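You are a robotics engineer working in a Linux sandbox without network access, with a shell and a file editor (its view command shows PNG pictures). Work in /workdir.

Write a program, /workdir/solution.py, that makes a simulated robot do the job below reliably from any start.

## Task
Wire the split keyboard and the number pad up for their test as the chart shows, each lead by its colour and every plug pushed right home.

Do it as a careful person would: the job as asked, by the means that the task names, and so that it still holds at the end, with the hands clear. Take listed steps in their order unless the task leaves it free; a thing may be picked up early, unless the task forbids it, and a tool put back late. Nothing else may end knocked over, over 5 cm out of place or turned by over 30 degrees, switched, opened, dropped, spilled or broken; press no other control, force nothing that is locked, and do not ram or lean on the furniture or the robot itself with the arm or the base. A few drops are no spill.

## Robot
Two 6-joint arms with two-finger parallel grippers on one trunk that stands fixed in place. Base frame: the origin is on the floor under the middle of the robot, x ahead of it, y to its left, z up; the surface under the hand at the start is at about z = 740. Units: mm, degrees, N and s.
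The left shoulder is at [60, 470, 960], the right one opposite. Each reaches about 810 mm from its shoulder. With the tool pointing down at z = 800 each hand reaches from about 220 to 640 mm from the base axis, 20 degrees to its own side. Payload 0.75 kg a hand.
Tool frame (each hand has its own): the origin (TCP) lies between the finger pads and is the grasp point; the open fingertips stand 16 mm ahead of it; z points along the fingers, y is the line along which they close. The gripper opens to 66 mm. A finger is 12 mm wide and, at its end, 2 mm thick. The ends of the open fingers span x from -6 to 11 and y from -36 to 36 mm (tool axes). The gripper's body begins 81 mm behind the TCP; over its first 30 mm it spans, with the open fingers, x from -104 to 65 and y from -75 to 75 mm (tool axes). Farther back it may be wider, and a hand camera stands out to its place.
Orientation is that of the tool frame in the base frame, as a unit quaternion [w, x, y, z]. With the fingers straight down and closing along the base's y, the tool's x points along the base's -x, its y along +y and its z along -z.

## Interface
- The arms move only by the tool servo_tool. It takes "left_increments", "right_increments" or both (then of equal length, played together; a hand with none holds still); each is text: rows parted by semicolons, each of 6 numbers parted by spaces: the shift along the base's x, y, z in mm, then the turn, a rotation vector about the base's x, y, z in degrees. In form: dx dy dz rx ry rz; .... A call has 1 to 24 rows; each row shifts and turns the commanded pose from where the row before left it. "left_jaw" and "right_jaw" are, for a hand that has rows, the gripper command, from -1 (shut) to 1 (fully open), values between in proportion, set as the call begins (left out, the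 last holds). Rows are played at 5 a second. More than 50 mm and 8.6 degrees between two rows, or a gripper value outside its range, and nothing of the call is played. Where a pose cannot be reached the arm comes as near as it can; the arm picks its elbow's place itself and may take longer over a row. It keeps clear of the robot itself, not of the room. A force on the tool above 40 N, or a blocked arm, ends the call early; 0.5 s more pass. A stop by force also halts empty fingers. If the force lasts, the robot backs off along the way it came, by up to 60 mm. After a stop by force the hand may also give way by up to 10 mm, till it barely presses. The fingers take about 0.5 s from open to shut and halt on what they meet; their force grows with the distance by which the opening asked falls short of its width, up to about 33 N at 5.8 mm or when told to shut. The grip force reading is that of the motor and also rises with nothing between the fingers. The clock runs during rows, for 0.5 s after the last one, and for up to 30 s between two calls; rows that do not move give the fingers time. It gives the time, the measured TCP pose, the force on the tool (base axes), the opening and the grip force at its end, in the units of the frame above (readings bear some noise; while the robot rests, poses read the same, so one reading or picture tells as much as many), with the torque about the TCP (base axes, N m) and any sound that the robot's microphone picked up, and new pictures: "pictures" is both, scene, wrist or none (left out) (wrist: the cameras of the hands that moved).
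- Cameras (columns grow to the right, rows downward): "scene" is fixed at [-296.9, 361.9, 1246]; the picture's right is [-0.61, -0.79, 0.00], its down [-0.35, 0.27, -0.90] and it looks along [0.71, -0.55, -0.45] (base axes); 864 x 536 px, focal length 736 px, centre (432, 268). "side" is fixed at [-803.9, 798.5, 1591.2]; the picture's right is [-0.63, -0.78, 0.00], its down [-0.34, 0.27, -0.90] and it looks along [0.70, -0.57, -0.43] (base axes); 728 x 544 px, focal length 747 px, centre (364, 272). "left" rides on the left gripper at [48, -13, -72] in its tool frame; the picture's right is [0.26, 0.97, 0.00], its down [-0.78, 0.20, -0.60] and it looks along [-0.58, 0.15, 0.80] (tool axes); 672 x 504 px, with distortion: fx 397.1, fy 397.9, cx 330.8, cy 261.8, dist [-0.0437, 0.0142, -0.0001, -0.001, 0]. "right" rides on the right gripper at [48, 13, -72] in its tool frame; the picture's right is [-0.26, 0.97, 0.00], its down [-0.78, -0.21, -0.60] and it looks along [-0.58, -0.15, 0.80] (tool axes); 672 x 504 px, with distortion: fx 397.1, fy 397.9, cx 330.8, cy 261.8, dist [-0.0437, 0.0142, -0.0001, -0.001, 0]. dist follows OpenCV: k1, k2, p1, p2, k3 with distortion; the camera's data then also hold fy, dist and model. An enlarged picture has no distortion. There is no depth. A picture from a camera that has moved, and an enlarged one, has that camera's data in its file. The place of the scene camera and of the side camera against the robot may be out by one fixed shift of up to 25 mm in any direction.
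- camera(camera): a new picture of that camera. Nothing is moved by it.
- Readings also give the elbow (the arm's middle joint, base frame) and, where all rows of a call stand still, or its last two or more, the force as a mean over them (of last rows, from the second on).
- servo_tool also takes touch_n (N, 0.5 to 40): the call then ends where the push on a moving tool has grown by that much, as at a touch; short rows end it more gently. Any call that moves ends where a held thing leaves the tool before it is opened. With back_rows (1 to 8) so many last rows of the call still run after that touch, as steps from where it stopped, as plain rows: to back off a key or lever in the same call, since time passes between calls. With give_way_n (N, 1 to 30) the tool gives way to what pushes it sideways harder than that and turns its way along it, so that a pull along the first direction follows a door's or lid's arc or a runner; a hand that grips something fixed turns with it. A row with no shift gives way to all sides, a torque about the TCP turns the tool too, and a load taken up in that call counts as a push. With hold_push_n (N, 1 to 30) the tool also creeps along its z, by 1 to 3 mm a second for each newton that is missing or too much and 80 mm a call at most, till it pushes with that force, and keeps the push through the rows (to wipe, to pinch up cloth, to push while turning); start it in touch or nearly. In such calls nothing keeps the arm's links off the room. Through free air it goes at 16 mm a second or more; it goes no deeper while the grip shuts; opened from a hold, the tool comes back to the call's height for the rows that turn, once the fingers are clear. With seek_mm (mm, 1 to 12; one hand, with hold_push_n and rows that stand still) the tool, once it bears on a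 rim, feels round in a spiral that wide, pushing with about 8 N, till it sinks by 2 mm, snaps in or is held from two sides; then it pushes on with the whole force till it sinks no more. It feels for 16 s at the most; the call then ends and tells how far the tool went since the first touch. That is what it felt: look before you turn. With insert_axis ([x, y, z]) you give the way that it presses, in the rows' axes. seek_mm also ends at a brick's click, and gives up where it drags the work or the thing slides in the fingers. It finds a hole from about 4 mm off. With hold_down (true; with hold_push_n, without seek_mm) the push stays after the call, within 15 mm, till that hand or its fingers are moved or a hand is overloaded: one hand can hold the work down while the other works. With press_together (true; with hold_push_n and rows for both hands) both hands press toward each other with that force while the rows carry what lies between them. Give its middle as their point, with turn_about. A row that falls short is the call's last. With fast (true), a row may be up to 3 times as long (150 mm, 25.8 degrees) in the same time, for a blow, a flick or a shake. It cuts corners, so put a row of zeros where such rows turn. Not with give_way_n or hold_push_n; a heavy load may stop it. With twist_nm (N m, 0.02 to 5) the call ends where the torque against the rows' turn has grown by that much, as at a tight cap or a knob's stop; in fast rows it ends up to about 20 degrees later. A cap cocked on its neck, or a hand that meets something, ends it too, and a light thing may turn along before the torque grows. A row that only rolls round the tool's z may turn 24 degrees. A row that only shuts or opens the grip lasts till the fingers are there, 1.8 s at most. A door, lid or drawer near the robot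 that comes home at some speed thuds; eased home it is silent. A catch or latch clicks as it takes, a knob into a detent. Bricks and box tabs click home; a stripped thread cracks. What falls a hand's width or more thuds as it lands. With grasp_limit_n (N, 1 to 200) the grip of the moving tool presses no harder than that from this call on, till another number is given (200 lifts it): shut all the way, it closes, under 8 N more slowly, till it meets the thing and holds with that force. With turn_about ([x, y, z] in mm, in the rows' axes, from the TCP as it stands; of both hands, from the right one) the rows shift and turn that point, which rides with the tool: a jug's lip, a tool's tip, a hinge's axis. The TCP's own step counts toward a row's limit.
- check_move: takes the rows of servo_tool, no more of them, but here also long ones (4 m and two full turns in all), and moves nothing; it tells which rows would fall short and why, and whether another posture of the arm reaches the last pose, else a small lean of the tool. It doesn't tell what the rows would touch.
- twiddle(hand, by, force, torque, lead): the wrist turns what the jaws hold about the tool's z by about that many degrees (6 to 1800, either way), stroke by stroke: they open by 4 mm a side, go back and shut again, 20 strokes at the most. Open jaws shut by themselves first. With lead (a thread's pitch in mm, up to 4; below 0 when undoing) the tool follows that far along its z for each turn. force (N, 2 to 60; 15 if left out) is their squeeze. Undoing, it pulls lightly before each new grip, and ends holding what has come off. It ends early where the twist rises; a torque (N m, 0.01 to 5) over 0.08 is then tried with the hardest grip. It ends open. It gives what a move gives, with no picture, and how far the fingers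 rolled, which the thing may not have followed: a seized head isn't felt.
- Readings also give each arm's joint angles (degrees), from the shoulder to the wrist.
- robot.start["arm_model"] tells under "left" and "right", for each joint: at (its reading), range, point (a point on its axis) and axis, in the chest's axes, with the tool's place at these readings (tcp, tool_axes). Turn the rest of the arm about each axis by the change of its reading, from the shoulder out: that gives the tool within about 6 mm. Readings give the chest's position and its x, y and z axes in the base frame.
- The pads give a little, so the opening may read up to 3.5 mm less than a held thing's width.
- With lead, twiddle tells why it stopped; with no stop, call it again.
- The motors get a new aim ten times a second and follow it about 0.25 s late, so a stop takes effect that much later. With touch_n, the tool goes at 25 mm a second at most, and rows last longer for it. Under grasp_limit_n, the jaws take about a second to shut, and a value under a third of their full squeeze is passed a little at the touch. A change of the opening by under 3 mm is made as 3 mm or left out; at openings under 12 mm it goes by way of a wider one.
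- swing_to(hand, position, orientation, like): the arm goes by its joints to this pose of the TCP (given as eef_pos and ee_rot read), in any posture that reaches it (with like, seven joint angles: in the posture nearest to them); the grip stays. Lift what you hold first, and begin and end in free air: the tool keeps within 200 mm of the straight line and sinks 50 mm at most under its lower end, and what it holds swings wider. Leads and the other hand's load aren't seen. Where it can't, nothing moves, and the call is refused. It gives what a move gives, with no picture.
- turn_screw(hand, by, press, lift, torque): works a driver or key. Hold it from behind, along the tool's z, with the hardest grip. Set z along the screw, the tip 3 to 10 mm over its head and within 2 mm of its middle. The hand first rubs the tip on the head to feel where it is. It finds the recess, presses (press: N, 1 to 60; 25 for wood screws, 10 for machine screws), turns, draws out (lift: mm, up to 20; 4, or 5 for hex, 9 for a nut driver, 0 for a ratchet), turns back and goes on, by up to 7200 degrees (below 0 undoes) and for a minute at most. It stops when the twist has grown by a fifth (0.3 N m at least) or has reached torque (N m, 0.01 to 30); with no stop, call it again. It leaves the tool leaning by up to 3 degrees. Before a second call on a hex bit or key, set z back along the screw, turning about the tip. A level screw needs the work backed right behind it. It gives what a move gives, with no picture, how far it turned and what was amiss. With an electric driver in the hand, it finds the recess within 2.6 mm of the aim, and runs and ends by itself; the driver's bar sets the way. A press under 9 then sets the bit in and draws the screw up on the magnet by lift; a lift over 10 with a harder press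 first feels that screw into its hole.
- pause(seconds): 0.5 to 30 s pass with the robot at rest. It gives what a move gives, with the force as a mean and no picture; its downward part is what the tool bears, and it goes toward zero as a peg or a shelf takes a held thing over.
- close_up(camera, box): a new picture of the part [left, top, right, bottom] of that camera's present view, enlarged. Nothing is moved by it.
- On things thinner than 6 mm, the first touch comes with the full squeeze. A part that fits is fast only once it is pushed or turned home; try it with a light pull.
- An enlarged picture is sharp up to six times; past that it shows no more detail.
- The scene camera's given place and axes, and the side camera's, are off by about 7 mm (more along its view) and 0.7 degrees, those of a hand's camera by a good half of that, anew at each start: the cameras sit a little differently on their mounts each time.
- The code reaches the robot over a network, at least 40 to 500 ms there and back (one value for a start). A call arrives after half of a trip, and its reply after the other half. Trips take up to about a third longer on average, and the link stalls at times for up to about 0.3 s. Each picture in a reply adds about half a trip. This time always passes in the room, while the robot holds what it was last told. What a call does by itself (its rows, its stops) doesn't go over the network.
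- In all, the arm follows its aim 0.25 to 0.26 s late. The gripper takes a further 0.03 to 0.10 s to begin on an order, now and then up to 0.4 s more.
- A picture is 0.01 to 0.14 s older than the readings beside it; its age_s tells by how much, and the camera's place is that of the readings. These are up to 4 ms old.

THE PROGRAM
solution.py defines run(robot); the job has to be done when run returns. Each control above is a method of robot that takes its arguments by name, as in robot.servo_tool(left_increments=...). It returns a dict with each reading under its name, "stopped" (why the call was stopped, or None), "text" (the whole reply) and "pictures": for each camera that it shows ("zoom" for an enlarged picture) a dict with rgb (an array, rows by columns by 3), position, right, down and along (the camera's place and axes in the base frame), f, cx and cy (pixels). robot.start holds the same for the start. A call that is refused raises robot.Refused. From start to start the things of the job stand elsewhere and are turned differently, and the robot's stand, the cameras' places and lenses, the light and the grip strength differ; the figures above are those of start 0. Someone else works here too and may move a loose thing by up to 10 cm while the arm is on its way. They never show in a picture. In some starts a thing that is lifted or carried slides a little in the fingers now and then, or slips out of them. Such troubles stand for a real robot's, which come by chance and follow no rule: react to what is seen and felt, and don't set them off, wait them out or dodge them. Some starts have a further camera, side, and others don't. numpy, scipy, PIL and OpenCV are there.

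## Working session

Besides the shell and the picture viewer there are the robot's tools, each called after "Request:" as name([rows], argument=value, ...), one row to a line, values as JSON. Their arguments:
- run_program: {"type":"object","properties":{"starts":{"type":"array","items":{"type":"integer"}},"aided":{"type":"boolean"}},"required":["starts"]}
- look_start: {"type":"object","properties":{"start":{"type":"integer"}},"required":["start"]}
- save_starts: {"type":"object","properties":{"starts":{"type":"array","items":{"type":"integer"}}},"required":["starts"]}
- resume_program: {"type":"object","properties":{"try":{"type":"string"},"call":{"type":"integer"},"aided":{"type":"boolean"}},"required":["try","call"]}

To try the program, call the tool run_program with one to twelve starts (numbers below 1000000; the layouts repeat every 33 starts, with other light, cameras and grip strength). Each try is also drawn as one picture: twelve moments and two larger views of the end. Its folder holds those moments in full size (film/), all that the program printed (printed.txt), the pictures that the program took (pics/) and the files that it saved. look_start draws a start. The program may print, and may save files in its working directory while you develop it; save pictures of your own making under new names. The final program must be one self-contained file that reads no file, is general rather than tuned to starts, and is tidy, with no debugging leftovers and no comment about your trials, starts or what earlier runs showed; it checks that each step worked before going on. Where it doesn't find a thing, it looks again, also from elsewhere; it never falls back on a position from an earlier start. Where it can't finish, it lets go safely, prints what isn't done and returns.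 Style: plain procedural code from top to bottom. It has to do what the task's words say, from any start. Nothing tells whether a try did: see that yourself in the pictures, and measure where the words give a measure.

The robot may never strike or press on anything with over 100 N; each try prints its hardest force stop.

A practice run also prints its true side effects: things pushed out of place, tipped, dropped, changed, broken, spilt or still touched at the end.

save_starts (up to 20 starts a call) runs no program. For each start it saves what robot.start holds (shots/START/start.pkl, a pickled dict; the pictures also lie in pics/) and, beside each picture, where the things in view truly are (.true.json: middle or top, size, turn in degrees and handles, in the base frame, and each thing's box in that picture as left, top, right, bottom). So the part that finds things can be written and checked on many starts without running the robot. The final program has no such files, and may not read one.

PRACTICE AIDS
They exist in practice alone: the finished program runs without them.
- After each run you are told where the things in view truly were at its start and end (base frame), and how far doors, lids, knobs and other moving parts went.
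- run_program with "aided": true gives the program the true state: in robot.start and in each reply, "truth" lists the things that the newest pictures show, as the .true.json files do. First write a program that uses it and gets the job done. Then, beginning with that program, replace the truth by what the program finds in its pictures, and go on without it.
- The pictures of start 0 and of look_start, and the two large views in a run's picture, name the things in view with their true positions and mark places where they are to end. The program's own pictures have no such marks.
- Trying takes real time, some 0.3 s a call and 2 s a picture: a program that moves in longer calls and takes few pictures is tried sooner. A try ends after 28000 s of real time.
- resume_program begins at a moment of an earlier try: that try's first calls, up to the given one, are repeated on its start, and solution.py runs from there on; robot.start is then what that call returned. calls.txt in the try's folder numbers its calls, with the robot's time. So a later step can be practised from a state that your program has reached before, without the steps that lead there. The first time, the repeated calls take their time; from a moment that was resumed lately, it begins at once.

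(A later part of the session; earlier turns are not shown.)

View /workdir/tmp/m.png

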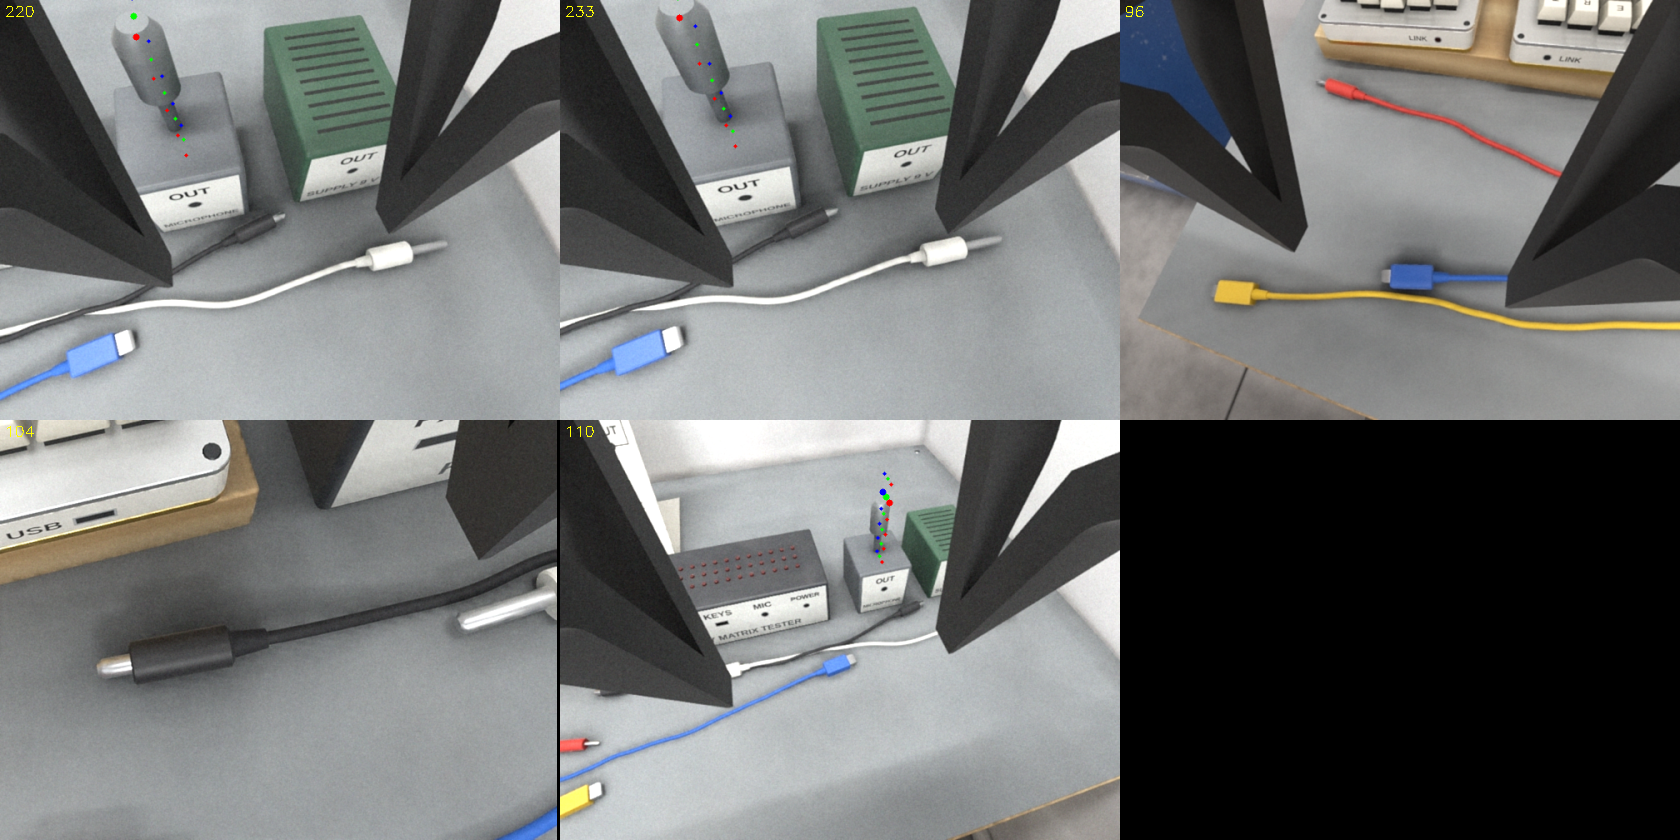

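```bash
cd /workdir; wc -l dev/{faces,plugs,fingers,motion,devices,table,job}.py; cat dev/motion.py
```

```text
  286 dev/faces.py
  193 dev/plugs.py
   38 dev/fingers.py
  245 dev/motion.py
  173 dev/devices.py
  348 dev/table.py
  304 dev/job.py
 1587 total
from fingers import *  # DEV

# ---------------------------------------------------------------- moving the arms

DOWN = np.diag([-1.0, 1.0, -1.0])
JOINTS = [0, 1, 3, 4, 5, 6]  # which of the seven angles that are read belong to joints that move
SLACK = np.radians([0.5, 1.3, 0.9, 0.45, 0.35, 0.35])  # how far a joint's aim can swing before friction lets it follow
STIFFNESS = np.array([80, 250, 225, 55, 110, 35]) * 1000.0  # N mm a radian
WEIGHT = np.array([0, 0, 8.5])  # the joints sag as under this load on the tool
MISREAD = np.radians([0.7, 0.5, 0.7, 3, 2, 3])  # how far a joint may truly stand from its reading
DRIFT = np.r_[14, 14, 24, np.radians([3.5] * 3)]  # the most by which the aim that the robot holds may differ from the one counted
REACH = 603.0  # how far the wrist can go from the shoulder
OPEN = 66.0
GRIPPER = np.array(list(itertools.product((-104, 57), (-75, 75), (-81, -111))))  # the corners of its body, in the tool frame
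CAMERA = np.array([(68, -30, -62), (68, 30, -62)])


def hand_pose(position, yaw=0.0, tilt=0.0, lean=0.0):
    """Fingers down, tilted forward, leant to the side and then turned about the vertical (degrees)."""
    yaw, tilt, lean = np.radians([yaw, tilt, lean])
    return frame(turn([0, 0, yaw]) @ turn([lean, 0, 0]) @ turn([0, -tilt, 0]) @ DOWN, position)


def read_pose(reply, side):
    return frame(Rotation.from_quat(np.roll(reply[side + '_ee_rot'], -1)).as_matrix(), reply[side + '_eef_pos'])


def make_arm(robot, side):
    model, chest = robot.start['arm_model'][side], np.array(robot.start['chest position'])
    axes = np.array(model['axis'])[JOINTS]
    pose = read_pose(robot.start, side)
    mount = inverse(pose) @ make_view(robot.start['pictures'][side])['pose']
    arm = {'robot': robot, 'side': side, 'axes': axes / norm(axes, axis=1)[:, None],
           'pivots': np.array(model['point'])[JOINTS] + chest, 'rest': np.radians(model['at'])[JOINTS],
           'limits': np.radians(model['range'])[JOINTS].T,
           'tool': frame(Rotation.from_matrix(np.array(model['tool_axes']).T).as_matrix(), model['tcp'] + chest),
           'aim': pose, 'drift': np.zeros(6), 'slack': SLACK, 'offsets': np.zeros(6), 'edges': [], 'snapped': False, 'wall': -np.inf,
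           'stated mount': mount, 'mount': mount, 'view': make_view(robot.start['pictures'][side])}
    note(arm, robot.start)
    return arm


def note(arm, reply):
    """Takes over the readings of a reply. 'read' and 'aim' are poses as the robot counts them; 'pose' and 'joints' are corrected."""
    side = arm['side']
    arm['read'], arm['width'] = read_pose(reply, side), reply[side + '_width']
    arm['force'] = np.array(reply.get(side + '_mean force', reply[side + '_force']))  # DEV
    arm['joints'] = joints_for(arm, arm['read'], np.radians(reply[side + '_joint angles'])[JOINTS])[0] + arm['offsets']
    arm['pose'] = pose_for(arm, arm['joints'])[0]


def pose_for(arm, joints):
    """The tool's pose at these joint angles, and how it moves with each of them."""
    pose, axes, pivots = np.eye(4), [], []
    for axis, pivot, swing in zip(arm['axes'], arm['pivots'], turn(arm['axes'] * (joints - arm['rest'])[:, None])):
        axes.append(pose[:3, :3] @ axis)
        pivots.append(place(pose, pivot))
        pose = pose @ frame(swing, pivot - swing @ pivot)
    pose = pose @ arm['tool']
    return pose, np.vstack([np.cross(axes, pose[:3, 3] - pivots).T, np.transpose(axes)])


def difference(start, end):
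    """The shift and the turn from one pose to another, in the base's axes."""
    return np.r_[end[:3, 3] - start[:3, 3], turn_vector(end[:3, :3] @ start[:3, :3].T)]


def joints_for(arm, pose, joints):
    """The joint angles for a pose that lie nearest to the given ones, and whether they reach it."""
    scale = np.array([1, 1, 1, 200, 200, 200.0])
    for _ in range(50):
        now, slope = pose_for(arm, joints)
        miss, slope = difference(now, pose) * scale, slope * scale[:, None]
        if norm(miss) < 0.002:
            break
        damping = np.eye(6) * (1 + 10 * norm(miss))
        joints = np.clip(joints + np.linalg.solve(slope.T @ slope + damping, slope.T @ miss), *arm['limits'])
    return joints, norm(miss) < 0.1


def wrist_room(joints):
    """The angle by which the wrist could bend back before it comes too near to straight, where it would spin round."""
    return joints[4] * np.cos(joints[3]) + 9 * (joints[4] * np.sin(joints[3])) ** 2 - np.radians(8)


def bent(arm, pose, joints):
    """The pose, drawn in as far as the elbow needs and tilted back as far as the wrist needs, and its joint angles nearest to these."""
    out = place(pose @ inverse(arm['tool']), arm['pivots'][4]) - arm['pivots'][1]
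    pose = moved(pose, min(0, np.sqrt(REACH ** 2 - out[2] ** 2) / norm(out[:2]) - 1) * out * (1, 1, 0))
    for _ in range(5):
        found = joints_for(arm, pose, joints)[0]
        if wrist_room(found) > -0.01:
            break
        pose = frame(turn(-0.7 * wrist_room(found) * pose_for(arm, found)[1][3:, 2]) @ pose[:3, :3], pose[:3, 3])
    return pose, found


def posture(arm, pose):
    """The joint angles for a pose, or None if a joint has no room there or the gripper would meet the stand or the wall."""
    x, y, _ = place(pose, GRIPPER).min(0)
    if x < (180 if pose[2, 3] < 800 else 150) or y < arm['wall'] + 5 or abs(heading(pose)) > 160:
        return None
    out, sense = pose[:3, 3] - arm['pivots'][0], arm['axes'][0, 2]
    swing = np.degrees(np.arctan2(out[1], out[0])) * sense
    joints, reached = joints_for(arm, pose, np.radians([swing, 30, 90, 0, 55, swing - sense * heading(pose)]))
    room = np.minimum(joints - arm['limits'][0], arm['limits'][1] - joints).min()
    return joints if reached and room > np.radians(4) and joints[4] > 0 else None


def can_reach(arm, pose):
    joints = posture(arm, pose)
    return joints is not None and wrist_room(joints) > np.radians(2)


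def route(start, end, stride):
    """Evenly spaced poses up to end; the hand turns about the vertical by way of straight ahead."""
    yaws = np.radians([heading(start), heading(end)])
    first, last = (turn([0, 0, -yaw]) @ pose[:3, :3] for yaw, pose in zip(yaws, (start, end)))
    rest, shift = turn_vector(last @ first.T), end[:3, 3] - start[:3, 3]
    count = int(max(norm(shift) / stride, np.degrees(abs(yaws[1] - yaws[0]) + norm(rest)) / 8)) + 1
    return [frame(turn([0, 0, np.interp(share, (0, 1), yaws)]) @ turn(share * rest) @ first, start[:3, 3] + share * shift)
            for share in np.arange(1, count + 1) / count]


def play(arm, poses, opening=None, **options):
    """Plays the poses as rows. Gives the reply of the last call."""
    side = arm['side']
    if opening is not None:
        options[side + '_jaw'] = float(np.clip(2 * opening / OPEN - 1, -1, 1))
    for first in range(0, len(poses), 24):
        part = [arm['aim']] + poses[first:first + 24]
        rows = [difference(a, b) * [1, 1, 1, *np.degrees([1, 1, 1])] for a, b in zip(part, part[1:])]
        options[side + '_increments'] = '; '.join(' '.join('%.4f' % value for value in row) for row in rows)
        reply = arm['robot'].servo_tool(**options)
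        note(arm, reply)
        halted = reply['stopped'] or 'out of reach' in reply['text']
        arm['aim'] = arm['read'] if halted else part[-1]
        arm['snapped'] |= 'snap' in reply['text']
        trace_move(arm, reply, options, len(rows))  # DEV
        if halted:
            reply['stopped'] = halted
            break
    return reply


def drifted(pose, drift):
    """A pose shifted along the base's axes and turned about its own."""
    return frame(pose[:3, :3] @ turn(drift[3:]), pose[:3, 3] + drift[:3])


def aim_for(arm, joints, change, push=(0, 0, 0)):
    """What to command so that the soft joints, coming by this change, rest at these angles and give this push."""
    sag = (WEIGHT + push) @ pose_for(arm, joints)[1][:3] / STIFFNESS
    way = np.clip(change / np.radians(0.08), -1, 1)
    return drifted(pose_for(arm, joints - arm['offsets'] + sag + way * arm['slack'] / 2)[0], arm['drift'])


def learn_lag(arm, travel, change):
    """Learns from where the joints have come to rest, after this travel with this last change, how they lag behind their aim."""
    slope = pose_for(arm, arm['joints'])[1]
    aim = joints_for(arm, drifted(arm['aim'], -arm['drift']), arm['joints'])[0] + arm['offsets']
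    lag = aim - arm['joints'] - WEIGHT @ slope[:3] / STIFFNESS
    way = np.where(abs(change) > np.radians(0.3), change, travel)
    followed = np.minimum(abs(travel), abs(way)) > np.radians(0.12)
    way = np.sign(np.where(followed, way, lag))
    error = (lag - way * arm['slack'] / 2) * (followed | (abs(lag) > arm['slack'] / 2))
    far = np.interp(np.degrees(abs(travel).max()), (3, 20), (0, 1))
    drift = arm['drift'] + np.r_[slope[:3] @ error, slope[3:] @ error @ arm['pose'][:3, :3]] * (0.4 + 0.6 * far)
    arm['drift'] = np.clip(drift, -DRIFT, DRIFT)
    arm['slack'] = np.clip(arm['slack'] + error * way * 0.5 * (1 - far), 0.6 * SLACK, 2.5 * SLACK)


def go(arm, *targets, opening=None, stride=45, push=(0, 0, 0), free=True):
    """Moves through the targets; in free air it learns from how the joints lag. Gives the reply."""
    poses, before, joints, start = [arm['aim']], arm['joints'], arm['joints'], arm['pose']
    for target in targets:
        path = joints
        for pose in route(start, target, 100):
            coming, joints = joints, bent(arm, pose, joints)[1]
        change, start = joints - coming, target
        for pose in route(poses[-1], aim_for(arm, joints, change, push), stride):
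            pose, path = bent(arm, pose, path)
            poses += route(poses[-1], pose, 49)
    reply = play(arm, poses[1:] + poses[-1:], opening)
    if free and not reply['stopped']:
        learn_lag(arm, arm['joints'] - before, change)
    trace_go(arm, before, joints, change, push, free, reply)  # DEV
    return reply


def settle(arm, target, within, tries=3, point=(0, 0, 0), **options):
    """Goes to the target and corrects till a point of the tool lies within so many millimetres along each axis."""
    for _ in range(tries):
        go(arm, target, **options)
        if (abs(place(arm['pose'], point) - place(target, point)) < within).all():
            break


def look(arm, point=None, zoom=1.0):
    """A picture of the hand's camera; with a point, enlarged around that."""
    side = arm['side']
    if point is None:
        view = make_view(arm['robot'].camera(camera=side)['pictures'][side])
    else:
        size = np.array(arm['view']['grey'].shape[::-1])
        spot = pixels({**arm['view'], 'pose': arm['pose'] @ arm['mount']}, point)
        corner = np.clip(spot - size / zoom / 2, 0, size - size / zoom)
        box = [int(value) for value in np.r_[corner, corner + size / zoom]]
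        view = make_view(arm['robot'].close_up(camera=side, box=box)['pictures']['zoom'])
    view['hand'] = view['pose'] @ inverse(arm['read'] @ arm['stated mount']) @ arm['pose']
    view['pose'] = view['hand'] @ arm['mount']
    view = hiding(view, [place(view['hand'], finger) for finger in both_fingers(FINGER, arm['width'])], 0.4)
    trace_view(arm, view)  # DEV
    return view


def fit_offsets(arm):
    """How far the joints stand from their readings, by the edges seen so far: most run along the base's axes."""
    offsets = np.zeros(6)
    for width in np.radians([5, 3, 2, 1.2, 0.8, 0.5, 0.5, 0.4]):
        rows = [np.c_[np.eye(6), offsets] / MISREAD[:, None]]
        for joints, normals, lengths in arm['edges']:
            pose, slope = pose_for(arm, joints + offsets)
            normals = normals @ pose[:3, :3].T
            axes = np.eye(3)[abs(normals).argmin(1)]
            misses = (normals * axes).sum(1)
            weights = np.sqrt(lengths / 100) / np.radians(1) / (1 + (misses / width) ** 2)
            rows.append(np.c_[np.cross(normals, axes) @ slope[3:], misses] * weights[:, None])
        rows = np.vstack(rows)
        offsets = offsets - np.linalg.lstsq(rows[:, :6], rows[:, 6], rcond=None)[0]
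    return offsets


def look_square(arm, far):
    """A picture of the hand's camera, whose straight edges up to x = far are first used to correct the joints' readings."""
    view, joints = look(arm), arm['joints'] - arm['offsets']
    normals, lengths = straight_edges(view, far)
    arm['edges'].append((joints, normals @ view['hand'][:3, :3], lengths))
    arm['offsets'] = fit_offsets(arm)
    arm['joints'] = joints + arm['offsets']
    arm['pose'] = pose_for(arm, arm['joints'])[0]
    view.update(hand=arm['pose'], pose=arm['pose'] @ arm['mount'])
    say('offsets', arm['side'], np.degrees(arm['offsets']))  # DEV
    trace_view(arm, view)  # DEV
    return view
```

```bash
cd /workdir; cat dev/plugs.py; cat dev/table.py
```

```text
from faces import *  # DEV

# ---------------------------------------------------------------- the plugs
# A plug's frame: origin in its shoulder, where the pin leaves the body; x toward the tip, z up.

TABLE = 740.0
BODY, BOOT = 28.0, 10.0  # the lengths of a plug's body and of the boot behind it
MIDDLE = np.array([-BODY / 2, 0, 0])
CORD = 4.5  # the thickness of a lead
BODIES = {'small jack': (10.87, 10.87), 'large jack': (14.83, 14.83), 'power': (11.86, 11.86),
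          'narrow usb': (15, 8.9), 'wide usb': (16, 9.9)}  # width, height
PINS = {'small jack': (14, 3.4, 3.4), 'large jack': (30, 6.25, 6.25), 'power': (9.5, 5.5, 5.5),
        'narrow usb': (6.5, 8.3, 2.6), 'wide usb': (9, 12, 4.6)}  # length, width, height
LEADS = {'black': 353, 'white': 334, 'yellow': 332, 'blue': 481, 'red': 308}  # how far apart the middles of a lead's plugs can lie
TINTS = {'red': (1, -1, 0), 'yellow': (0, 1, -1), 'blue': (-1, 0, 1),
         'white': (1 / 3, 1 / 3, 1 / 3), 'black': (-1 / 3, -1 / 3, -1 / 3)}  # mixes of red, green and blue that grow with each colour


def plug_parts(kind):
    """The corner points of the convex parts of a plug: body, boot and pin."""
    (width, height), (length, broad, thick) = BODIES[kind], PINS[kind]
    angles = np.radians(np.arange(0, 360, 15) + 7.5)
    circle = np.stack([np.cos(angles), np.sin(angles)], 1)

    def ring(x, width, height, radius):
        return np.c_[np.full(len(angles), x), np.sign(circle) * [width / 2 - radius, height / 2 - radius] + radius * circle]

    flat = 'usb' in kind
    bevel = 1.4 if flat else 1.1
    body = [ring(x, width - 2 * less, height - 2 * less, (bevel if flat else width / 2) - less)
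            for depth, less in ((0, bevel), (0.3 * bevel, 0.3 * bevel), (bevel, 0)) for x in (-depth, depth - BODY)]
    boot = [ring(x, 2 * radius, 2 * radius, radius) for x, radius in ((-BODY, 3.8), (-BODY - BOOT, 2.8))]
    pin = [ring(x, broad - 2 * less, thick - 2 * less, 0.1 if flat else broad / 2 - less)
           for x, less in ((0, 0), (length - 2, 0), (length, 0.7 if flat else 0.25 * broad))]
    return [np.vstack(part) for part in (body, boot, pin)]


def outline(view, pose, parts, spacing):
    """Points on the visible outline of a plug, their outward directions in the picture, and which lie on the pin."""
    shown = [pixels(view, place(pose, part)).astype(np.float32) for part in parts]
    hulls = [cv2.convexHull(spots, returnPoints=False)[:, 0] for spots in shown]
    rims = [spots[hull] for spots, hull in zip(shown, hulls)]
    from_ahead = place(inverse(pose), view['pose'][:3, 3])[0] > 0
    rows = []
    for index, (part, hull, rim) in enumerate(zip(parts, hulls, rims)):
        covers = rims[:1] if index else rims[1:2 + from_ahead]
        ring = np.vstack([rim, rim[:1]])
        run = np.r_[0, np.cumsum(norm(np.diff(ring, axis=0), axis=1))]
        for at in np.arange(spacing / 2, run[-1], spacing):
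            k = np.searchsorted(run, at) - 1
            share = (at - run[k]) / (run[k + 1] - run[k])
            out = (ring[k + 1] - ring[k])[::-1] * [1, -1] / (run[k + 1] - run[k])
            probe = tuple(map(float, ring[k] + share * (ring[k + 1] - ring[k]) + 2 * out))
            point = part[hull[k]] * (1 - share) + part[hull[(k + 1) % len(hull)]] * share
            if point[0] > 0.5 - BODY - BOOT and all(cv2.pointPolygonTest(cover, probe, False) < 0 for cover in covers):
                rows.append(np.r_[point, out, index])
    rows = np.reshape(rows, (-1, 6))
    return rows[:, :3], rows[:, 3:5], rows[:, 5] == 2


def find_edges(view, colour, spots, outs, on_pin, reach):
    """For each point of an outline: where the nearest sharp edge lies, how sharp it is (0 to 1), and whether it is in view."""
    steps = np.arange(-int(reach) - 2, int(reach) + 3)
    sides = np.stack([-outs[:, 1], outs[:, 0]], 1)
    grid = spots[:, None] + steps[None, :, None] * outs[:, None]
    rgb = np.mean([cv2.remap(view['soft'], (grid + k * sides[:, None]).astype(np.float32), None, cv2.INTER_LINEAR,
                             borderMode=cv2.BORDER_REPLICATE) for k in (-3, -1.5, 0, 1.5, 3)], 0)
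    level, own = rgb.mean(2), rgb @ TINTS[colour]
    fall = np.where(on_pin[:, None], abs(level[:, :-2] - level[:, 2:]), own[:, :-2] - own[:, 2:]) / (level.mean(1, keepdims=True) + 15)
    crests = np.clip(fall[:, 1:-1], 0, None) * (fall[:, 1:-1] >= fall[:, :-2]) * (fall[:, 1:-1] > fall[:, 2:])
    best = np.argmax(np.sqrt(crests) * np.exp(-0.5 * (steps[2:-2] / reach) ** 2), 1)
    rows = np.arange(len(spots))
    before, at, after = (fall[rows, best + k] for k in range(3))
    offset = steps[2:-2][best] + np.clip(0.5 * (before - after) / (before - 2 * at + after - 1e-9), -1, 1)
    shown = sample(view['clear'], spots[:, None] + np.array([-3, 3])[:, None] * outs[:, None]).min(1) > 0.99
    return spots + outs * offset[:, None], shown * crests[rows, best] ** 2 / (crests[rows, best] ** 2 + 0.06 ** 2), shown


def fit_plug(view, kind, colour, guess, doubt):
    """The pose of a plug from its outline, and the share of that outline that the picture bears out."""
    parts, middle, step = plug_parts(kind), frame(origin=MIDDLE), np.zeros(6)

    def posed(step):
        return guess @ middle @ nudge(step) @ inverse(middle)

    def offsets(step):
        return ((pixels(view, place(posed(step), points)) - edges) * outs).sum(1) / scale

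    for reach in (3, 2, 1.5, 1, 0.6, 0.4):
        scale = view['focal'][0] / norm(posed(step)[:3, 3] - view['pose'][:3, 3])
        points, outs, on_pin = outline(view, posed(step), parts, 1.2 * scale)
        if len(points) < 8:
            return guess, 0.0
        edges, sharp, shown = find_edges(view, colour, pixels(view, place(posed(step), points)), outs, on_pin, max(2, reach * scale))
        weight = sharp * np.where(on_pin, 0.6 if 'usb' in kind else 0.3, 1) / (reach / 4)
        step = solve(lambda step: (offsets(step) * weight)[:, None], step, doubt, 2)
    return posed(step), (sharp * np.exp(-0.5 * (offsets(step) / max(0.25, 0.9 / scale)) ** 2)).sum() / max(shown.sum(), 0.3 * len(shown))


def table_map(view, plane, low, high, density=1):
    """The view as it falls on a part of a frame's x-y plane (rows along x), and where it is clear."""
    x, y = np.meshgrid(*[np.arange(start, end, 1 / density) for start, end in zip(low, high)], indexing='ij')
    spots = pixels(view, place(plane, np.stack([x, y, 0 * x], -1)))
    return sample(view['rgb'], spots), cv2.erode(np.float32(sample(view['clear'], spots) > 0.99), np.ones((3, 3)))


def colour_share(rgb, clear, colour):
    """From 0 to 1: whether a pixel of a map of the table may have a lead's colour."""
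    light = rgb.mean(2)
    if colour not in ('white', 'black'):
        return clear * np.clip((rgb @ TINTS[colour] / (light + 8) - (0.5 if colour == 'red' else 0.3)) / 0.2, 0, 1)
    plain = clear * np.clip((0.45 - np.ptp(rgb, axis=2) / (light + 15)) / 0.1, 0, 1)
    sign = 1 if colour == 'white' else -1
    even = cv2.morphologyEx(clear * sign * np.log((cv2.blur(light, (3, 3)) + 8) / (np.median(light) + 8)), cv2.MORPH_CLOSE, np.ones((7, 7)))
    return plain * np.clip((cv2.morphologyEx(even, cv2.MORPH_TOPHAT, np.ones((35, 35))) - 0.08) / 0.15, 0, 1)


def spot_plugs(view, kind, colour, low, high):
    """Where plugs of a colour seem to lie in a part of the table: (score, pose), the best first."""
    width, height = BODIES[kind]
    level, eye = TABLE + height / 2, view['pose'][:3, 3]
    rgb, clear = table_map(view, frame(origin=(0, 0, level)), low, high)
    own = np.float32(colour_share(rgb, clear, colour))
    seeds = 2 * np.argwhere(cv2.blur(own, (5, 5))[::2, ::2] > 0.6)
    if not len(seeds):
        return []
    rgb = cv2.GaussianBlur(rgb, (0, 0), 0.7)
    rise = np.stack(np.gradient(rgb @ TINTS[colour]), -1) / (rgb.mean(2, keepdims=True) + 10)
    rise = cv2.GaussianBlur(np.float32(clear[..., None] * rise / np.hypot(norm(rise, axis=2, keepdims=True), 0.07)), (0, 0), 0.8)
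    layers, nearby = np.dstack([rise, own, 1 - clear]), cv2.dilate(cv2.blur(own, (3, 3)), np.ones((15, 15)))
    # Edges of the plug seen from above: place along it, half-width there, half-height there; ends have a half-width of zero.
    end = BODY / 2
    edges = [(x, width / 2, height / 2) for x in np.linspace(3 - end, end - 3, 5)]
    edges += [(-end - x, radius, radius) for x, radius in ((6, 3.2), (14, CORD / 2), (20, CORD / 2))]
    slopes, yaws = (seeds + low - eye[:2]) / (eye[2] - level), np.radians(np.arange(0, 360, 6))
    scores = np.zeros((len(seeds), len(yaws)))
    for k, yaw in enumerate(yaws):
        along, across = turn([0, 0, yaw])[:2, :2].T

        def at(points, image=layers):
            return sample(image, (seeds[:, None] + points)[..., ::-1])

        def falling(points, out):
            seen = at(points)
            return np.clip(-seen[..., :2] @ out, 0, 1) + 0.25 * seen[..., 3]

        x, side, top = np.transpose(edges)
        slant = abs(slopes @ across)[:, None]
        reach = np.where((side != top) & ('usb' in kind), side + 0.8 * top * slant, np.hypot(side, top * slant))
        flanks = [falling(x[:, None] * along + sign * reach[..., None] * across, sign * across) for sign in (-1, 1)]
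        reach = end + 0.3 * height * abs(slopes @ along)[:, None, None]
        corners = np.outer((-1, 1), across) * (width / 2 - 2)
        ends = [falling(sign * reach * along + corners, sign * along).mean(1) for sign in (-1, 1)]
        filled = at(np.outer((-9, -3, 3, 9), along))[..., 2:].sum(2).mean(1)
        cord = at(np.outer((-1, 1), along) * (end + 42), nearby) @ (1, -1)
        parts = [flank[:, :5].mean(1) for flank in flanks] + [np.mean(flanks, (0, 2), where=np.arange(8) > 4), np.mean(ends, 0)]
        scores[:, k] = np.prod(parts, 0) ** 0.25 * filled * (1 + 0.1 * cord)
    best, found = scores.max(1), []
    for index in np.argsort(-best)[:np.sum(best > 0.35)]:
        if all(norm(seeds[index] - seeds[other]) > 16 for other in found):
            found.append(index)
    return [(best[k], frame(turn([0, 0, yaws[scores[k].argmax()]]), np.r_[seeds[k] + low, level]) @ frame(origin=-MIDDLE))
            for k in found]


def level_frame(pose):
    return frame(turn([0, 0, np.radians(heading(pose))]), pose[:3, 3])


def clutter_around(plug, views):
    """The points, in a plug's level frame, where other things have sharp edges; the first view that shows a place counts."""
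    parts = [place(plug['pose'], part) for part in plug_parts(plug['kind'])]
    sharp, known = False, False
    for view in views:
        rgb, clear = table_map(hiding(view, parts, 0.4), level_frame(plug['pose']), (-160, -120), (60, 120), 2)
        steep = 2 * np.hypot(*np.gradient(np.log(cv2.GaussianBlur(rgb, (0, 0), 0.7) + 12), axis=(0, 1))).max(2)
        clear = cv2.erode(clear, np.ones((2, 2))) > 0
        sharp, known = np.where(known, sharp, clear & (steep > 0.2)), known | clear
    return np.argwhere(sharp) / 2 + (-160, -120)


def cover_on(view, kind, pose):
    """For each small spot of a plug's back that shows another colour, how far it lies behind the shoulder."""
    width, height = BODIES[kind]
    rgb, clear = table_map(view, pose @ frame(origin=(0, 0, 0.4 * height)), (2 - BODY, -0.35 * width), (-1.5, 0.35 * width), 2)
    shade = np.log(rgb + 25)
    shade -= np.median(shade[clear == clear.max()], 0)
    return BODY - 2 - np.nonzero(clear * ((np.ptp(shade, axis=2) > 0.52) | (abs(shade.mean(2)) > 0.75)))[0] / 2


def is_covered(cover, behind):
    """Whether another lead lies on a plug at a grip or behind it, where the fingers would catch it."""
    return np.sum(cover > behind - 8) > 60
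from devices import *  # DEV

# ---------------------------------------------------------------- finding the plugs on the table

STANDS = list(itertools.product((-10, -24, 0), (460, 300, 120, -60, -240)))  # for overviews: the hand's tilt, its y from the tester's


def bench(job):
    """The corners of the table before the devices."""
    return job['places']['tester'][:2] + BENCH


def middle_of(pose):
    return place(pose, MIDDLE)


def row_line(job, y):
    """How far ahead the devices' faces stand at this place along the row."""
    return np.min([np.where(abs(y - middle) < 76, x, job['places']['tester'][0]) for x, middle, _ in job['places'].values()], 0)


def filled_at(job):
    """Where along the row plugs are in."""
    return np.array([mouth_of(socket)[1, 3] for socket in job['sockets'] if socket['filled']])


def mate_of(job, socket):
    return next(other for other in job['sockets'] if other['colour'] == socket['colour'] and other is not socket)


def spots_near(job, view, socket, point, radius):
    """Where plugs of a socket's colour seem to lie within a radius of a point: (score, pose), the best first."""
    low, high = np.clip(point[:2] + np.outer((-1, 1), (1, 1)) * (radius + 60), *(bench(job) + [(-50, 0), (70, 50)]))
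    spots = spot_plugs(view, socket['kind'], socket['colour'], np.int32(low), np.int32(high))
    return [(score, pose) for score, pose in spots if norm(middle_of(pose)[:2] - point[:2]) < radius]


def best_fit(view, colour, kinds, guesses):
    """The plug that the view bears out best, of these kinds and near one of these poses, or None."""
    doubt = np.r_[10, 10, 10, np.radians([3, 3, 10])]
    fits = [(*fit_plug(view, kind, colour, guess, doubt), kind) for kind in sorted(kinds) for guess in guesses]
    pose, quality, kind = max(fits, key=lambda fit: fit[1])
    if colour == 'black':  # its rim shines, so it looks smaller and farther than it is
        pose = moved(pose, 0.026 * (view['pose'][:3, 3] - middle_of(pose)))
    jot(view, 'plug', kind=kind, colour=colour, pose=pose, quality=quality)  # DEV
    say('   fit', colour, kind, six(pose), quality, sorted([round(float(f[1]), 2) for f in fits])[::-1][1:])  # DEV
    return {'colour': colour, 'kind': kind, 'pose': pose} if quality > 0.48 and abs(middle_of(pose)[2] - TABLE - 8) < 19 else None


def over(job, point, side):
    """Takes a hand, if it can the one of this side, to where its camera looks down on a point of the table. Gives its arm."""
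    point = (min(point[0], row_line(job, point[1]) - 45), max(point[1], job['arms']['right']['wall'] + 100), 885)
    poses = [backed(hand_pose(point, yaw, tilt), back, 0)
             for tilt, back in ((-15, 5), (0, 15), (15, 45), (30, 90)) for yaw in (0, 45, -45)]
    if not can_reach(job['arms'][side], poses[3]):
        side = 'left' if point[1] > 0 else 'right'
    arm = take_arm(job, side)
    fly(arm, next((pose for pose in poses if can_reach(arm, pose)), poses[-3]), OPEN)
    return arm


def look_down_on(job, socket, point, radius):
    """Looks from above for a socket's plug near a point. Gives the plug, with the clutter around it, or None."""
    arm, mate = over(job, point, socket['side']), mate_of(job, socket)
    view = look(arm)
    spots = spots_near(job, view, socket, point, radius)
    say('down on', socket['colour'], point, radius, [(round(float(s), 2), np.int32(middle_of(p)[:2] - point[:2])) for s, p in spots])  # DEV
< truncated lines 261-288 >
... 'points', points=[middle_of(pose)])  # DEV
    say('overview', tilt, y, [[(round(float(h[0]), 2), *np.int32(h[1][:2])) for h in s['hints']] for s in sockets][:1])  # DEV


def find_plug(job, socket):
    """Looks for a socket's free plug: where it was last seen, and then all over the table. Gives the plug, or None."""
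    last, socket['plug'] = socket['plug'], None
    expected = (last['pose'] if last else mouth_of(socket))[1, 3] - job['places']['tester'][1]
    stands = sorted(STANDS, key=lambda stand: abs(stand[1] - expected) + 8 * abs(stand[0] + 10))
    hints, tried = socket['hints'], []
    if last:
        hints.append((2, middle_of(last['pose']), 130))
    while not socket['plug'] and len(tried) < 12 and (hints or stands):
        hints.sort(key=lambda hint: hint[0])
        if stands and (not hints or hints[-1][0] < 0.3 + 0.02 * len(stands)):
            overview(job, [socket], *stands.pop(0))
            continue
        _, point, radius = hints.pop()
        if all(norm(point - other) > 25 for other in tried):
            tried.append(point)
            socket['plug'] = look_down_on(job, socket, point, radius)
    hints.clear()
    return socket['plug']


# ---------------------------------------------------------------- taking plugs up and laying them down
# A grip: how far behind its shoulder a plug is held, the hand's tilt, its lean to the side, whether it is turned
# about, and the room between the plug and each open finger.

HOLD = 17.0  # how far behind its shoulder a plug is best held


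def clutter_points(plug):
    return place(level_frame(plug['pose']), np.c_[plug['clutter'], np.zeros(len(plug['clutter']))])


def make_grip(plug, behind, tilt, lean=0, turned=0):
    """A grip whose open fingers keep inside the clutter around the plug; 'squeeze' tells how tight that is."""
    width = BODIES[plug['kind']][0] if behind < BODY + 5 else CORD + 1
    along, across = plug['clutter'].T
    gaps = [sign * across[(abs(along + behind) < 7) & (sign * across > width / 2 + 3 * (behind > BODY))] - width / 2 for sign in (1, -1)]
    gaps = np.array([np.sort(np.r_[each, np.full(9, 99)])[8] for each in gaps])
    left, right = np.clip(gaps - 2, 3, 6.5)
    return {'behind': behind, 'tilt': tilt, 'lean': lean, 'turned': turned, 'width': width,
            'opening': width + left + right, 'aside': (left - right) / 2,
            'squeeze': np.clip(9 - gaps, 0, 6).sum() + 16 * is_covered(plug['cover'], behind)}


def backed(hand, back, up):
    """The hand drawn back and up, square to the line along which its fingers close."""
    ahead = np.cross(hand[:3, 1], (0, 0, 1))
    return moved(hand, (up * np.cross(ahead, hand[:3, 1]) - back * ahead) / norm(ahead))


def grasp_pose(kind, pose, grip):
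    """The hand's pose for a grip on a plug that lies at this pose, with the open fingertips just down on the table."""
    askew = np.degrees(np.arcsin(pose[2, :2])) * (1, 'usb' in kind) * (grip['behind'] < BODY)  # its cord may hold it tipped or rolled
    pitch, roll = np.clip(askew, -18, 18) * (abs(askew) > 6) * np.cos(np.radians(grip['turned']))
    hand = hand_pose((0, 0, 0), heading(pose) + grip['turned'], grip['tilt'] + pitch, grip['lean'] + roll)
    hand = moved(hand, place(level_frame(pose), (-grip['behind'], grip['aside'], 0)) - place(hand, PINCH))
    lowest = place(hand, np.vstack(both_fingers(FINGER[:4], grip['opening'])))[:, 2].min()
    return backed(hand, 0, middle_of(pose)[2] - BODIES[kind][1] / 2 - lowest)


def can_take(job, side, kind, pose, grip):
    """Whether a hand can come down on a plug with this grip, clear of the devices and of the plugs that are in."""
    hand = grasp_pose(kind, pose, grip)
    x, y, z = place(hand, np.vstack(both_fingers(FINGER, grip['opening']) + [GRIPPER, CAMERA])).T
    room = row_line(job, y) - x - 5
    room -= 42 * ((abs(y[:, None] - filled_at(job)) < 24).any(1) & (z > TABLE + 15))
    return room[z < TABLE + 85].min() > 0 and all(can_reach(job['arms'][side], backed(hand, *way)) for way in ((0, 0), (15, 32), (0, 70)))


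def look_close(job, arm, socket, hand):
    """Looks at a socket's plug from a pose of the hand just over it and fits it anew. Tells whether it still lies there."""
    plug = socket['plug']
    fly(arm, hand, 45)
    view = look(arm, middle_of(plug['pose']), 1.6)
    guesses = [moved(plug['pose'], middle_of(pose) - middle_of(plug['pose']))
               for _, pose in spots_near(job, view, socket, middle_of(plug['pose']), 35)[:2]]
    for farther in (0, -0.06, 0.06):
        seen = best_fit(view, plug['colour'], {plug['kind']},
                        [moved(pose, farther * (middle_of(pose) - view['pose'][:3, 3])) for pose in guesses + [plug['pose']]])
        if seen:
            plug.update(seen)
            return True
    return False


def let_go(arm, width):
    """Eases the push off, opens the fingers just enough and takes them away upward."""
    hand = arm['pose']
    go(arm, hand, free=False)
    play(arm, [arm['aim']] * 2, width + 12)
    go(arm, backed(hand, 2, 20), backed(hand, 20, 75), stride=20)


def holds(arm, plug):
    return -4.5 < arm['width'] - plug['grip']['width'] < (0.5 if plug['grip']['behind'] < BODY else 1.5)


def draw_along(job, arm, socket):
    """Draws a lead to the left by its held plug, so that its other plug passes under the leads that are in."""
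    hand, mate = arm['pose'], mate_of(job, socket)
    x = np.clip(hand[0, 3], 270, row_line(job, hand[1, 3]) - 85)
    poses = [frame(hand[:3, :3], (x, y, hand[2, 3])) for y in np.arange(socket['draw'] + 10 - socket['plug']['grip']['behind'], hand[1, 3], -15)]
    go(arm, next((pose for pose in poses if can_reach(arm, pose)), hand), stride=20)
    say('DRAW', hand[:3, 3], arm['pose'][:3, 3], socket['draw'])  # DEV
    if mate['plug']:
        mate['plug']['pose'][1, 3] = max(mate['plug']['pose'][1, 3], arm['pose'][1, 3] - LEADS[socket['colour']])
    socket['draw'] = None


def can_draw(socket):
    """Whether the hand that serves a socket reaches as far as its lead is still to be drawn."""
    return socket['draw'] is None or abs(socket['draw'] - PARK[socket['side']][1]) < 450


def pick_up(job, side, socket, grip):
    """Takes a socket's plug off the table and lifts it. Tells whether it is in the fingers."""
    arm, plug = take_arm(job, side), socket['plug']
    say('PICK', side, {k: round(float(v), 1) for k, v in grip.items()})  # DEV
    plug['grip'] = grip
    if not look_close(job, arm, socket, backed(grasp_pose(plug['kind'], plug['pose'], {**grip, 'behind': min(grip['behind'], 25)}), 15, 32)):
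        return False
    hand = grasp_pose(plug['kind'], plug['pose'], grip)
    settle(arm, backed(hand, 0, 17), 1.5, 2, opening=grip['opening'])
    if norm(arm['pose'][:3, 3] - backed(hand, 0, 17)[:3, 3]) > 9:
        return False
    go(arm, backed(hand, 0, -3.5), stride=3.5, free=False)
    say('down', six(arm['pose'], hand))  # DEV
    go(arm, moved(arm['pose'], (0, 0, 0.4)), free=False)
    play(arm, [arm['aim']] * 4, 0)
    plug['held'] = inverse(arm['pose']) @ plug['pose']
    say('gripped', arm['width'], holds(arm, plug), six(plug['held'], frame(DOWN)) * [-1, 1, -1, 1, 1, 1])  # DEV
    if not holds(arm, plug):
        let_go(arm, grip['opening'] - 10)
        return False
    along, across = plug['clutter'].T
    beside = (along > 5 - grip['behind']) & (along < PINS[plug['kind']][0]) & (abs(across) < BODIES[plug['kind']][0] / 2 + 4)
    if min(np.sum(beside & (across > 0)), np.sum(beside & (across < 0))) > 12 or len(plug['cover']) > 60:  # it lies under a lead
        back = np.r_[-along[beside], plug['cover']].max() + PINS[plug['kind']][0]
        hand = moved(hand, plug['pose'][:3, 0] * (-back, -back, 0) + (0, 0, 2))
        say('BACK OUT')  # DEV
        go(arm, hand, stride=10, free=False)
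    go(arm, backed(hand, 0, CARRY - hand[2, 3] if grip['behind'] < BODY else 35), stride=20)
    return holds(arm, plug)


def put_down(arm, plug, pose):
    """Lays the held plug on the table, placed and turned as the pose is."""
    hand = grasp_pose(plug['kind'], pose, {**plug['grip'], 'lean': 0, 'aside': 0})
    go(arm, moved(hand, (0, 0, arm['pose'][2, 3] - hand[2, 3])), moved(hand, (0, 0, 16)), stride=25)
    for height in (9, 4, -1, -6, -11, -16):
        if go(arm, moved(hand, (0, 0, height)), stride=3, free=False)['stopped'] or arm['pose'][2, 3] > hand[2, 3] + height + 2.5:
            break
    say('put', height, arm['pose'][:3, 3] - hand[:3, 3])  # DEV
    go(arm, moved(arm['pose'], (0, 0, 1.5)), free=False)
    let_go(arm, plug['grip']['width'])
    plug['pose'] = pose


def free_places(job, socket):
    """Places on the table where the hand that serves a socket could take its plug, the best first."""
    plug, mate, (low, high) = socket['plug'], mate_of(job, socket), bench(job)
    clutter, filled = clutter_points(plug)[::4], filled_at(job)
    grip = make_grip({**plug, 'clutter': np.zeros((0, 2)), 'cover': np.zeros(0)}, HOLD, socket['tilt'])
    old, goal, ranked = middle_of(plug['pose']), mouth_of(socket)[:3, 3] - (120, 0, 0), []
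    limits = (90, 45) if can_draw(socket) else (20,)  # to its heading; a plug that is brought back along its cord has to be turned round
    for x, y, most in itertools.product(np.arange(280, high[0] - 50, 15), np.arange(low[1] + 120, high[1] - 50, 20), limits):
        new = frame(turn([0, 0, np.radians(np.clip(heading(plug['pose']), -most, most))]), (x, y, old[2])) @ frame(origin=-MIDDLE)
        way, around = norm(middle_of(new) - old), place(inverse(new), clutter)
        crowd = np.sum((abs(around[:, 0] + 12) < 32) & (abs(around[:, 1]) < 24))
        crossings = np.sum((filled - y) * (filled - goal[1]) < 0) * (x > high[0] - 170)
        taut = mate['filled'] and norm(place(new, (-60, 0, 0)) - mouth_of(mate)[:3, 3] + (60, 0, 0)) > LEADS[plug['colour']] - 100
        cost = way + 0.6 * norm(middle_of(new) - goal) + 20 * np.sqrt(crowd) + (90 - most) / 2 + 150 * (crossings + taut)
        if way > 25:
            ranked.append((cost + (15 + 15 * socket['moves']) * job['chance'].random(), new))
    socket['moves'] += 1
    ranked.sort(key=lambda entry: entry[0])
    for swings, count in (((-25, 25, 0), 60), ((0,), 400)):  # its cord may swing a plug round when it is let go
        for _, new in ranked[:count]:
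            away = np.sign(new[1, 3] - job['arms'][socket['side']]['pivots'][0, 1])
            if all(can_take(job, socket['side'], plug['kind'], moved(new, shift) @ frame(turn([0, 0, np.radians(swing)])), grip)
                   for swing in swings for shift in ((-15, 0, 0), (15, 30 * away, 0))):
                yield new


def move_plug(job, socket, missed):
    """Lays a socket's plug on a free place where the hand that serves the socket can take it. Tells whether any hand got at it."""
    plug, ways = socket['plug'], []
    for behind, tilt, lean, turned in itertools.product((HOLD, 9, 24, 39, 47), (20, 5, 30, -10), (0, 8, -8, 15, -15), (0, 180)):
        grip = make_grip(plug, behind, tilt, lean, turned)
        cost = grip['squeeze'] + abs(lean) / 3 + abs(tilt - 20) / 20 + turned / 60 + abs(behind - HOLD) / 10
        cost += sum(8 * (abs(behind - other) < 10) for other in missed) + len(missed) * job['chance'].random()
        ways += [(cost + (side != socket['side']), side, grip) for side in PARK if can_draw(socket) or side != socket['side']]
    ways = (way for way in sorted(ways, key=lambda way: way[0]) if can_take(job, way[1], plug['kind'], plug['pose'], way[2]))
    ways = list(itertools.islice(ways, 12))
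    for new in itertools.islice(free_places(job, socket), 60 if ways else 0):
        for _, side, grip in ways:
            if can_take(job, side, plug['kind'], new, {**grip, 'lean': 0}):
                say('MOVE to', six(new))  # DEV
                if pick_up(job, side, socket, grip):
                    if not can_draw(socket):
                        draw_along(job, job['arms'][side], socket)
                    put_down(job['arms'][side], plug, new)
                    missed.clear()
                else:
                    missed.append(grip['behind'])
                return True
    return False


def sweep_spot(job, plug, swept):
    """How far behind a plug to sweep its cord: the nearest place not yet tried where the fingers can get at it."""
    def cost(behind):
        x, y, _ = place(plug['pose'], (-behind, 0, 0))
        return behind + 200 * max(x > row_line(job, y) - 3, np.any(abs(y - filled_at(job)) < 32)) + 70 * swept.count(behind)

    swept.append(min((34, 48, 62, 90, 120, 150, 180), key=cost))
    return swept[-1]


def sweep(job, socket, behind):
    """Sweeps a plug that no hand can take toward the middle of the table, with the shut fingertips set down beside its cord."""
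    plug, spot = socket['plug'], place(socket['plug']['pose'], (-behind, 0, 0))
    room = row_line(job, spot[1]) - spot[0]
    way, corner, tilts, length = (-1, HEEL, (40, 32, 25), 70 - room) if room < spot[0] - 230 else (1, TOE, (-15, -25, -32), 280 - spot[0])
    others = clutter_points(plug) - middle_of(plug['pose'])
    free = np.sort(np.r_[way * others[(abs(others[:, 1]) < 22) & (way * others[:, 0] > 12), 0], np.full(9, 200)])[8] - 20
    length = max(np.clip(free, length - 24, length), 25)

    def hand_at(tilt):
        hand, (x, y, z) = hand_pose((0, 0, 0), 0, tilt), place(plug['pose'], (-behind, 0, -BODIES[plug['kind']][1] / 2))
        return moved(hand, (min(x - way * (2 + behind / 7), row_line(job, y) + 6), y, z) - place(hand, corner))

    options = [(side, tilt) for tilt in tilts for side in (('left', 'right') if spot[1] > 0 else ('right', 'left'))]
    side, tilt = next(((side, tilt) for side, tilt in options
                       if all(can_reach(job['arms'][side], moved(hand_at(tilt), (shift * way, 0, 0))) for shift in (-8, length + 7))), options[-2])
    say('SWEEP', side, tilt, way, 'behind', behind, 'room', room, 'length', length)  # DEV
    arm = take_arm(job, side)
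    look_close(job, arm, socket, moved(hand_at(tilt), middle_of(plug['pose']) - spot + (min(0, 45 * way), 0, 45)))
    hand = hand_at(tilt)
    above = moved(hand, (-17 * np.tan(np.radians(max(0, tilt - 19))), 0, 17))  # from here the fingers' edges slide down past a face
    go(arm, moved(above, (40 * way, arm['pose'][1, 3] - above[1, 3], 35)), moved(above, (40 * way, 0, 35)), opening=0)
    settle(arm, moved(above, (16 * way, 0, 3)), 1.5, 2)
    go(arm, above, stride=3.5, free=False)
    hand[0, 3] += way * max(0, way * (arm['pose'][0, 3] - above[0, 3]) - 2)
    go(arm, moved(hand, (0, 0, -1)), stride=3.5, free=False)
    say('set down', arm['pose'][:3, 3] - hand_at(tilt)[:3, 3])  # DEV
    hand[2, 3], far = arm['pose'][2, 3] + 0.5, way * (length + 0.4 * max(0, behind - 50))
    go(arm, moved(hand, (far + 4 * way, 0, 0)), stride=10, free=False)
    go(arm, moved(hand, (far, 0, 15)), moved(hand, (far, 0, 90)))
    plug['pose'] = moved(plug['pose'], (way * length * 34 / behind, 0, 0))
```

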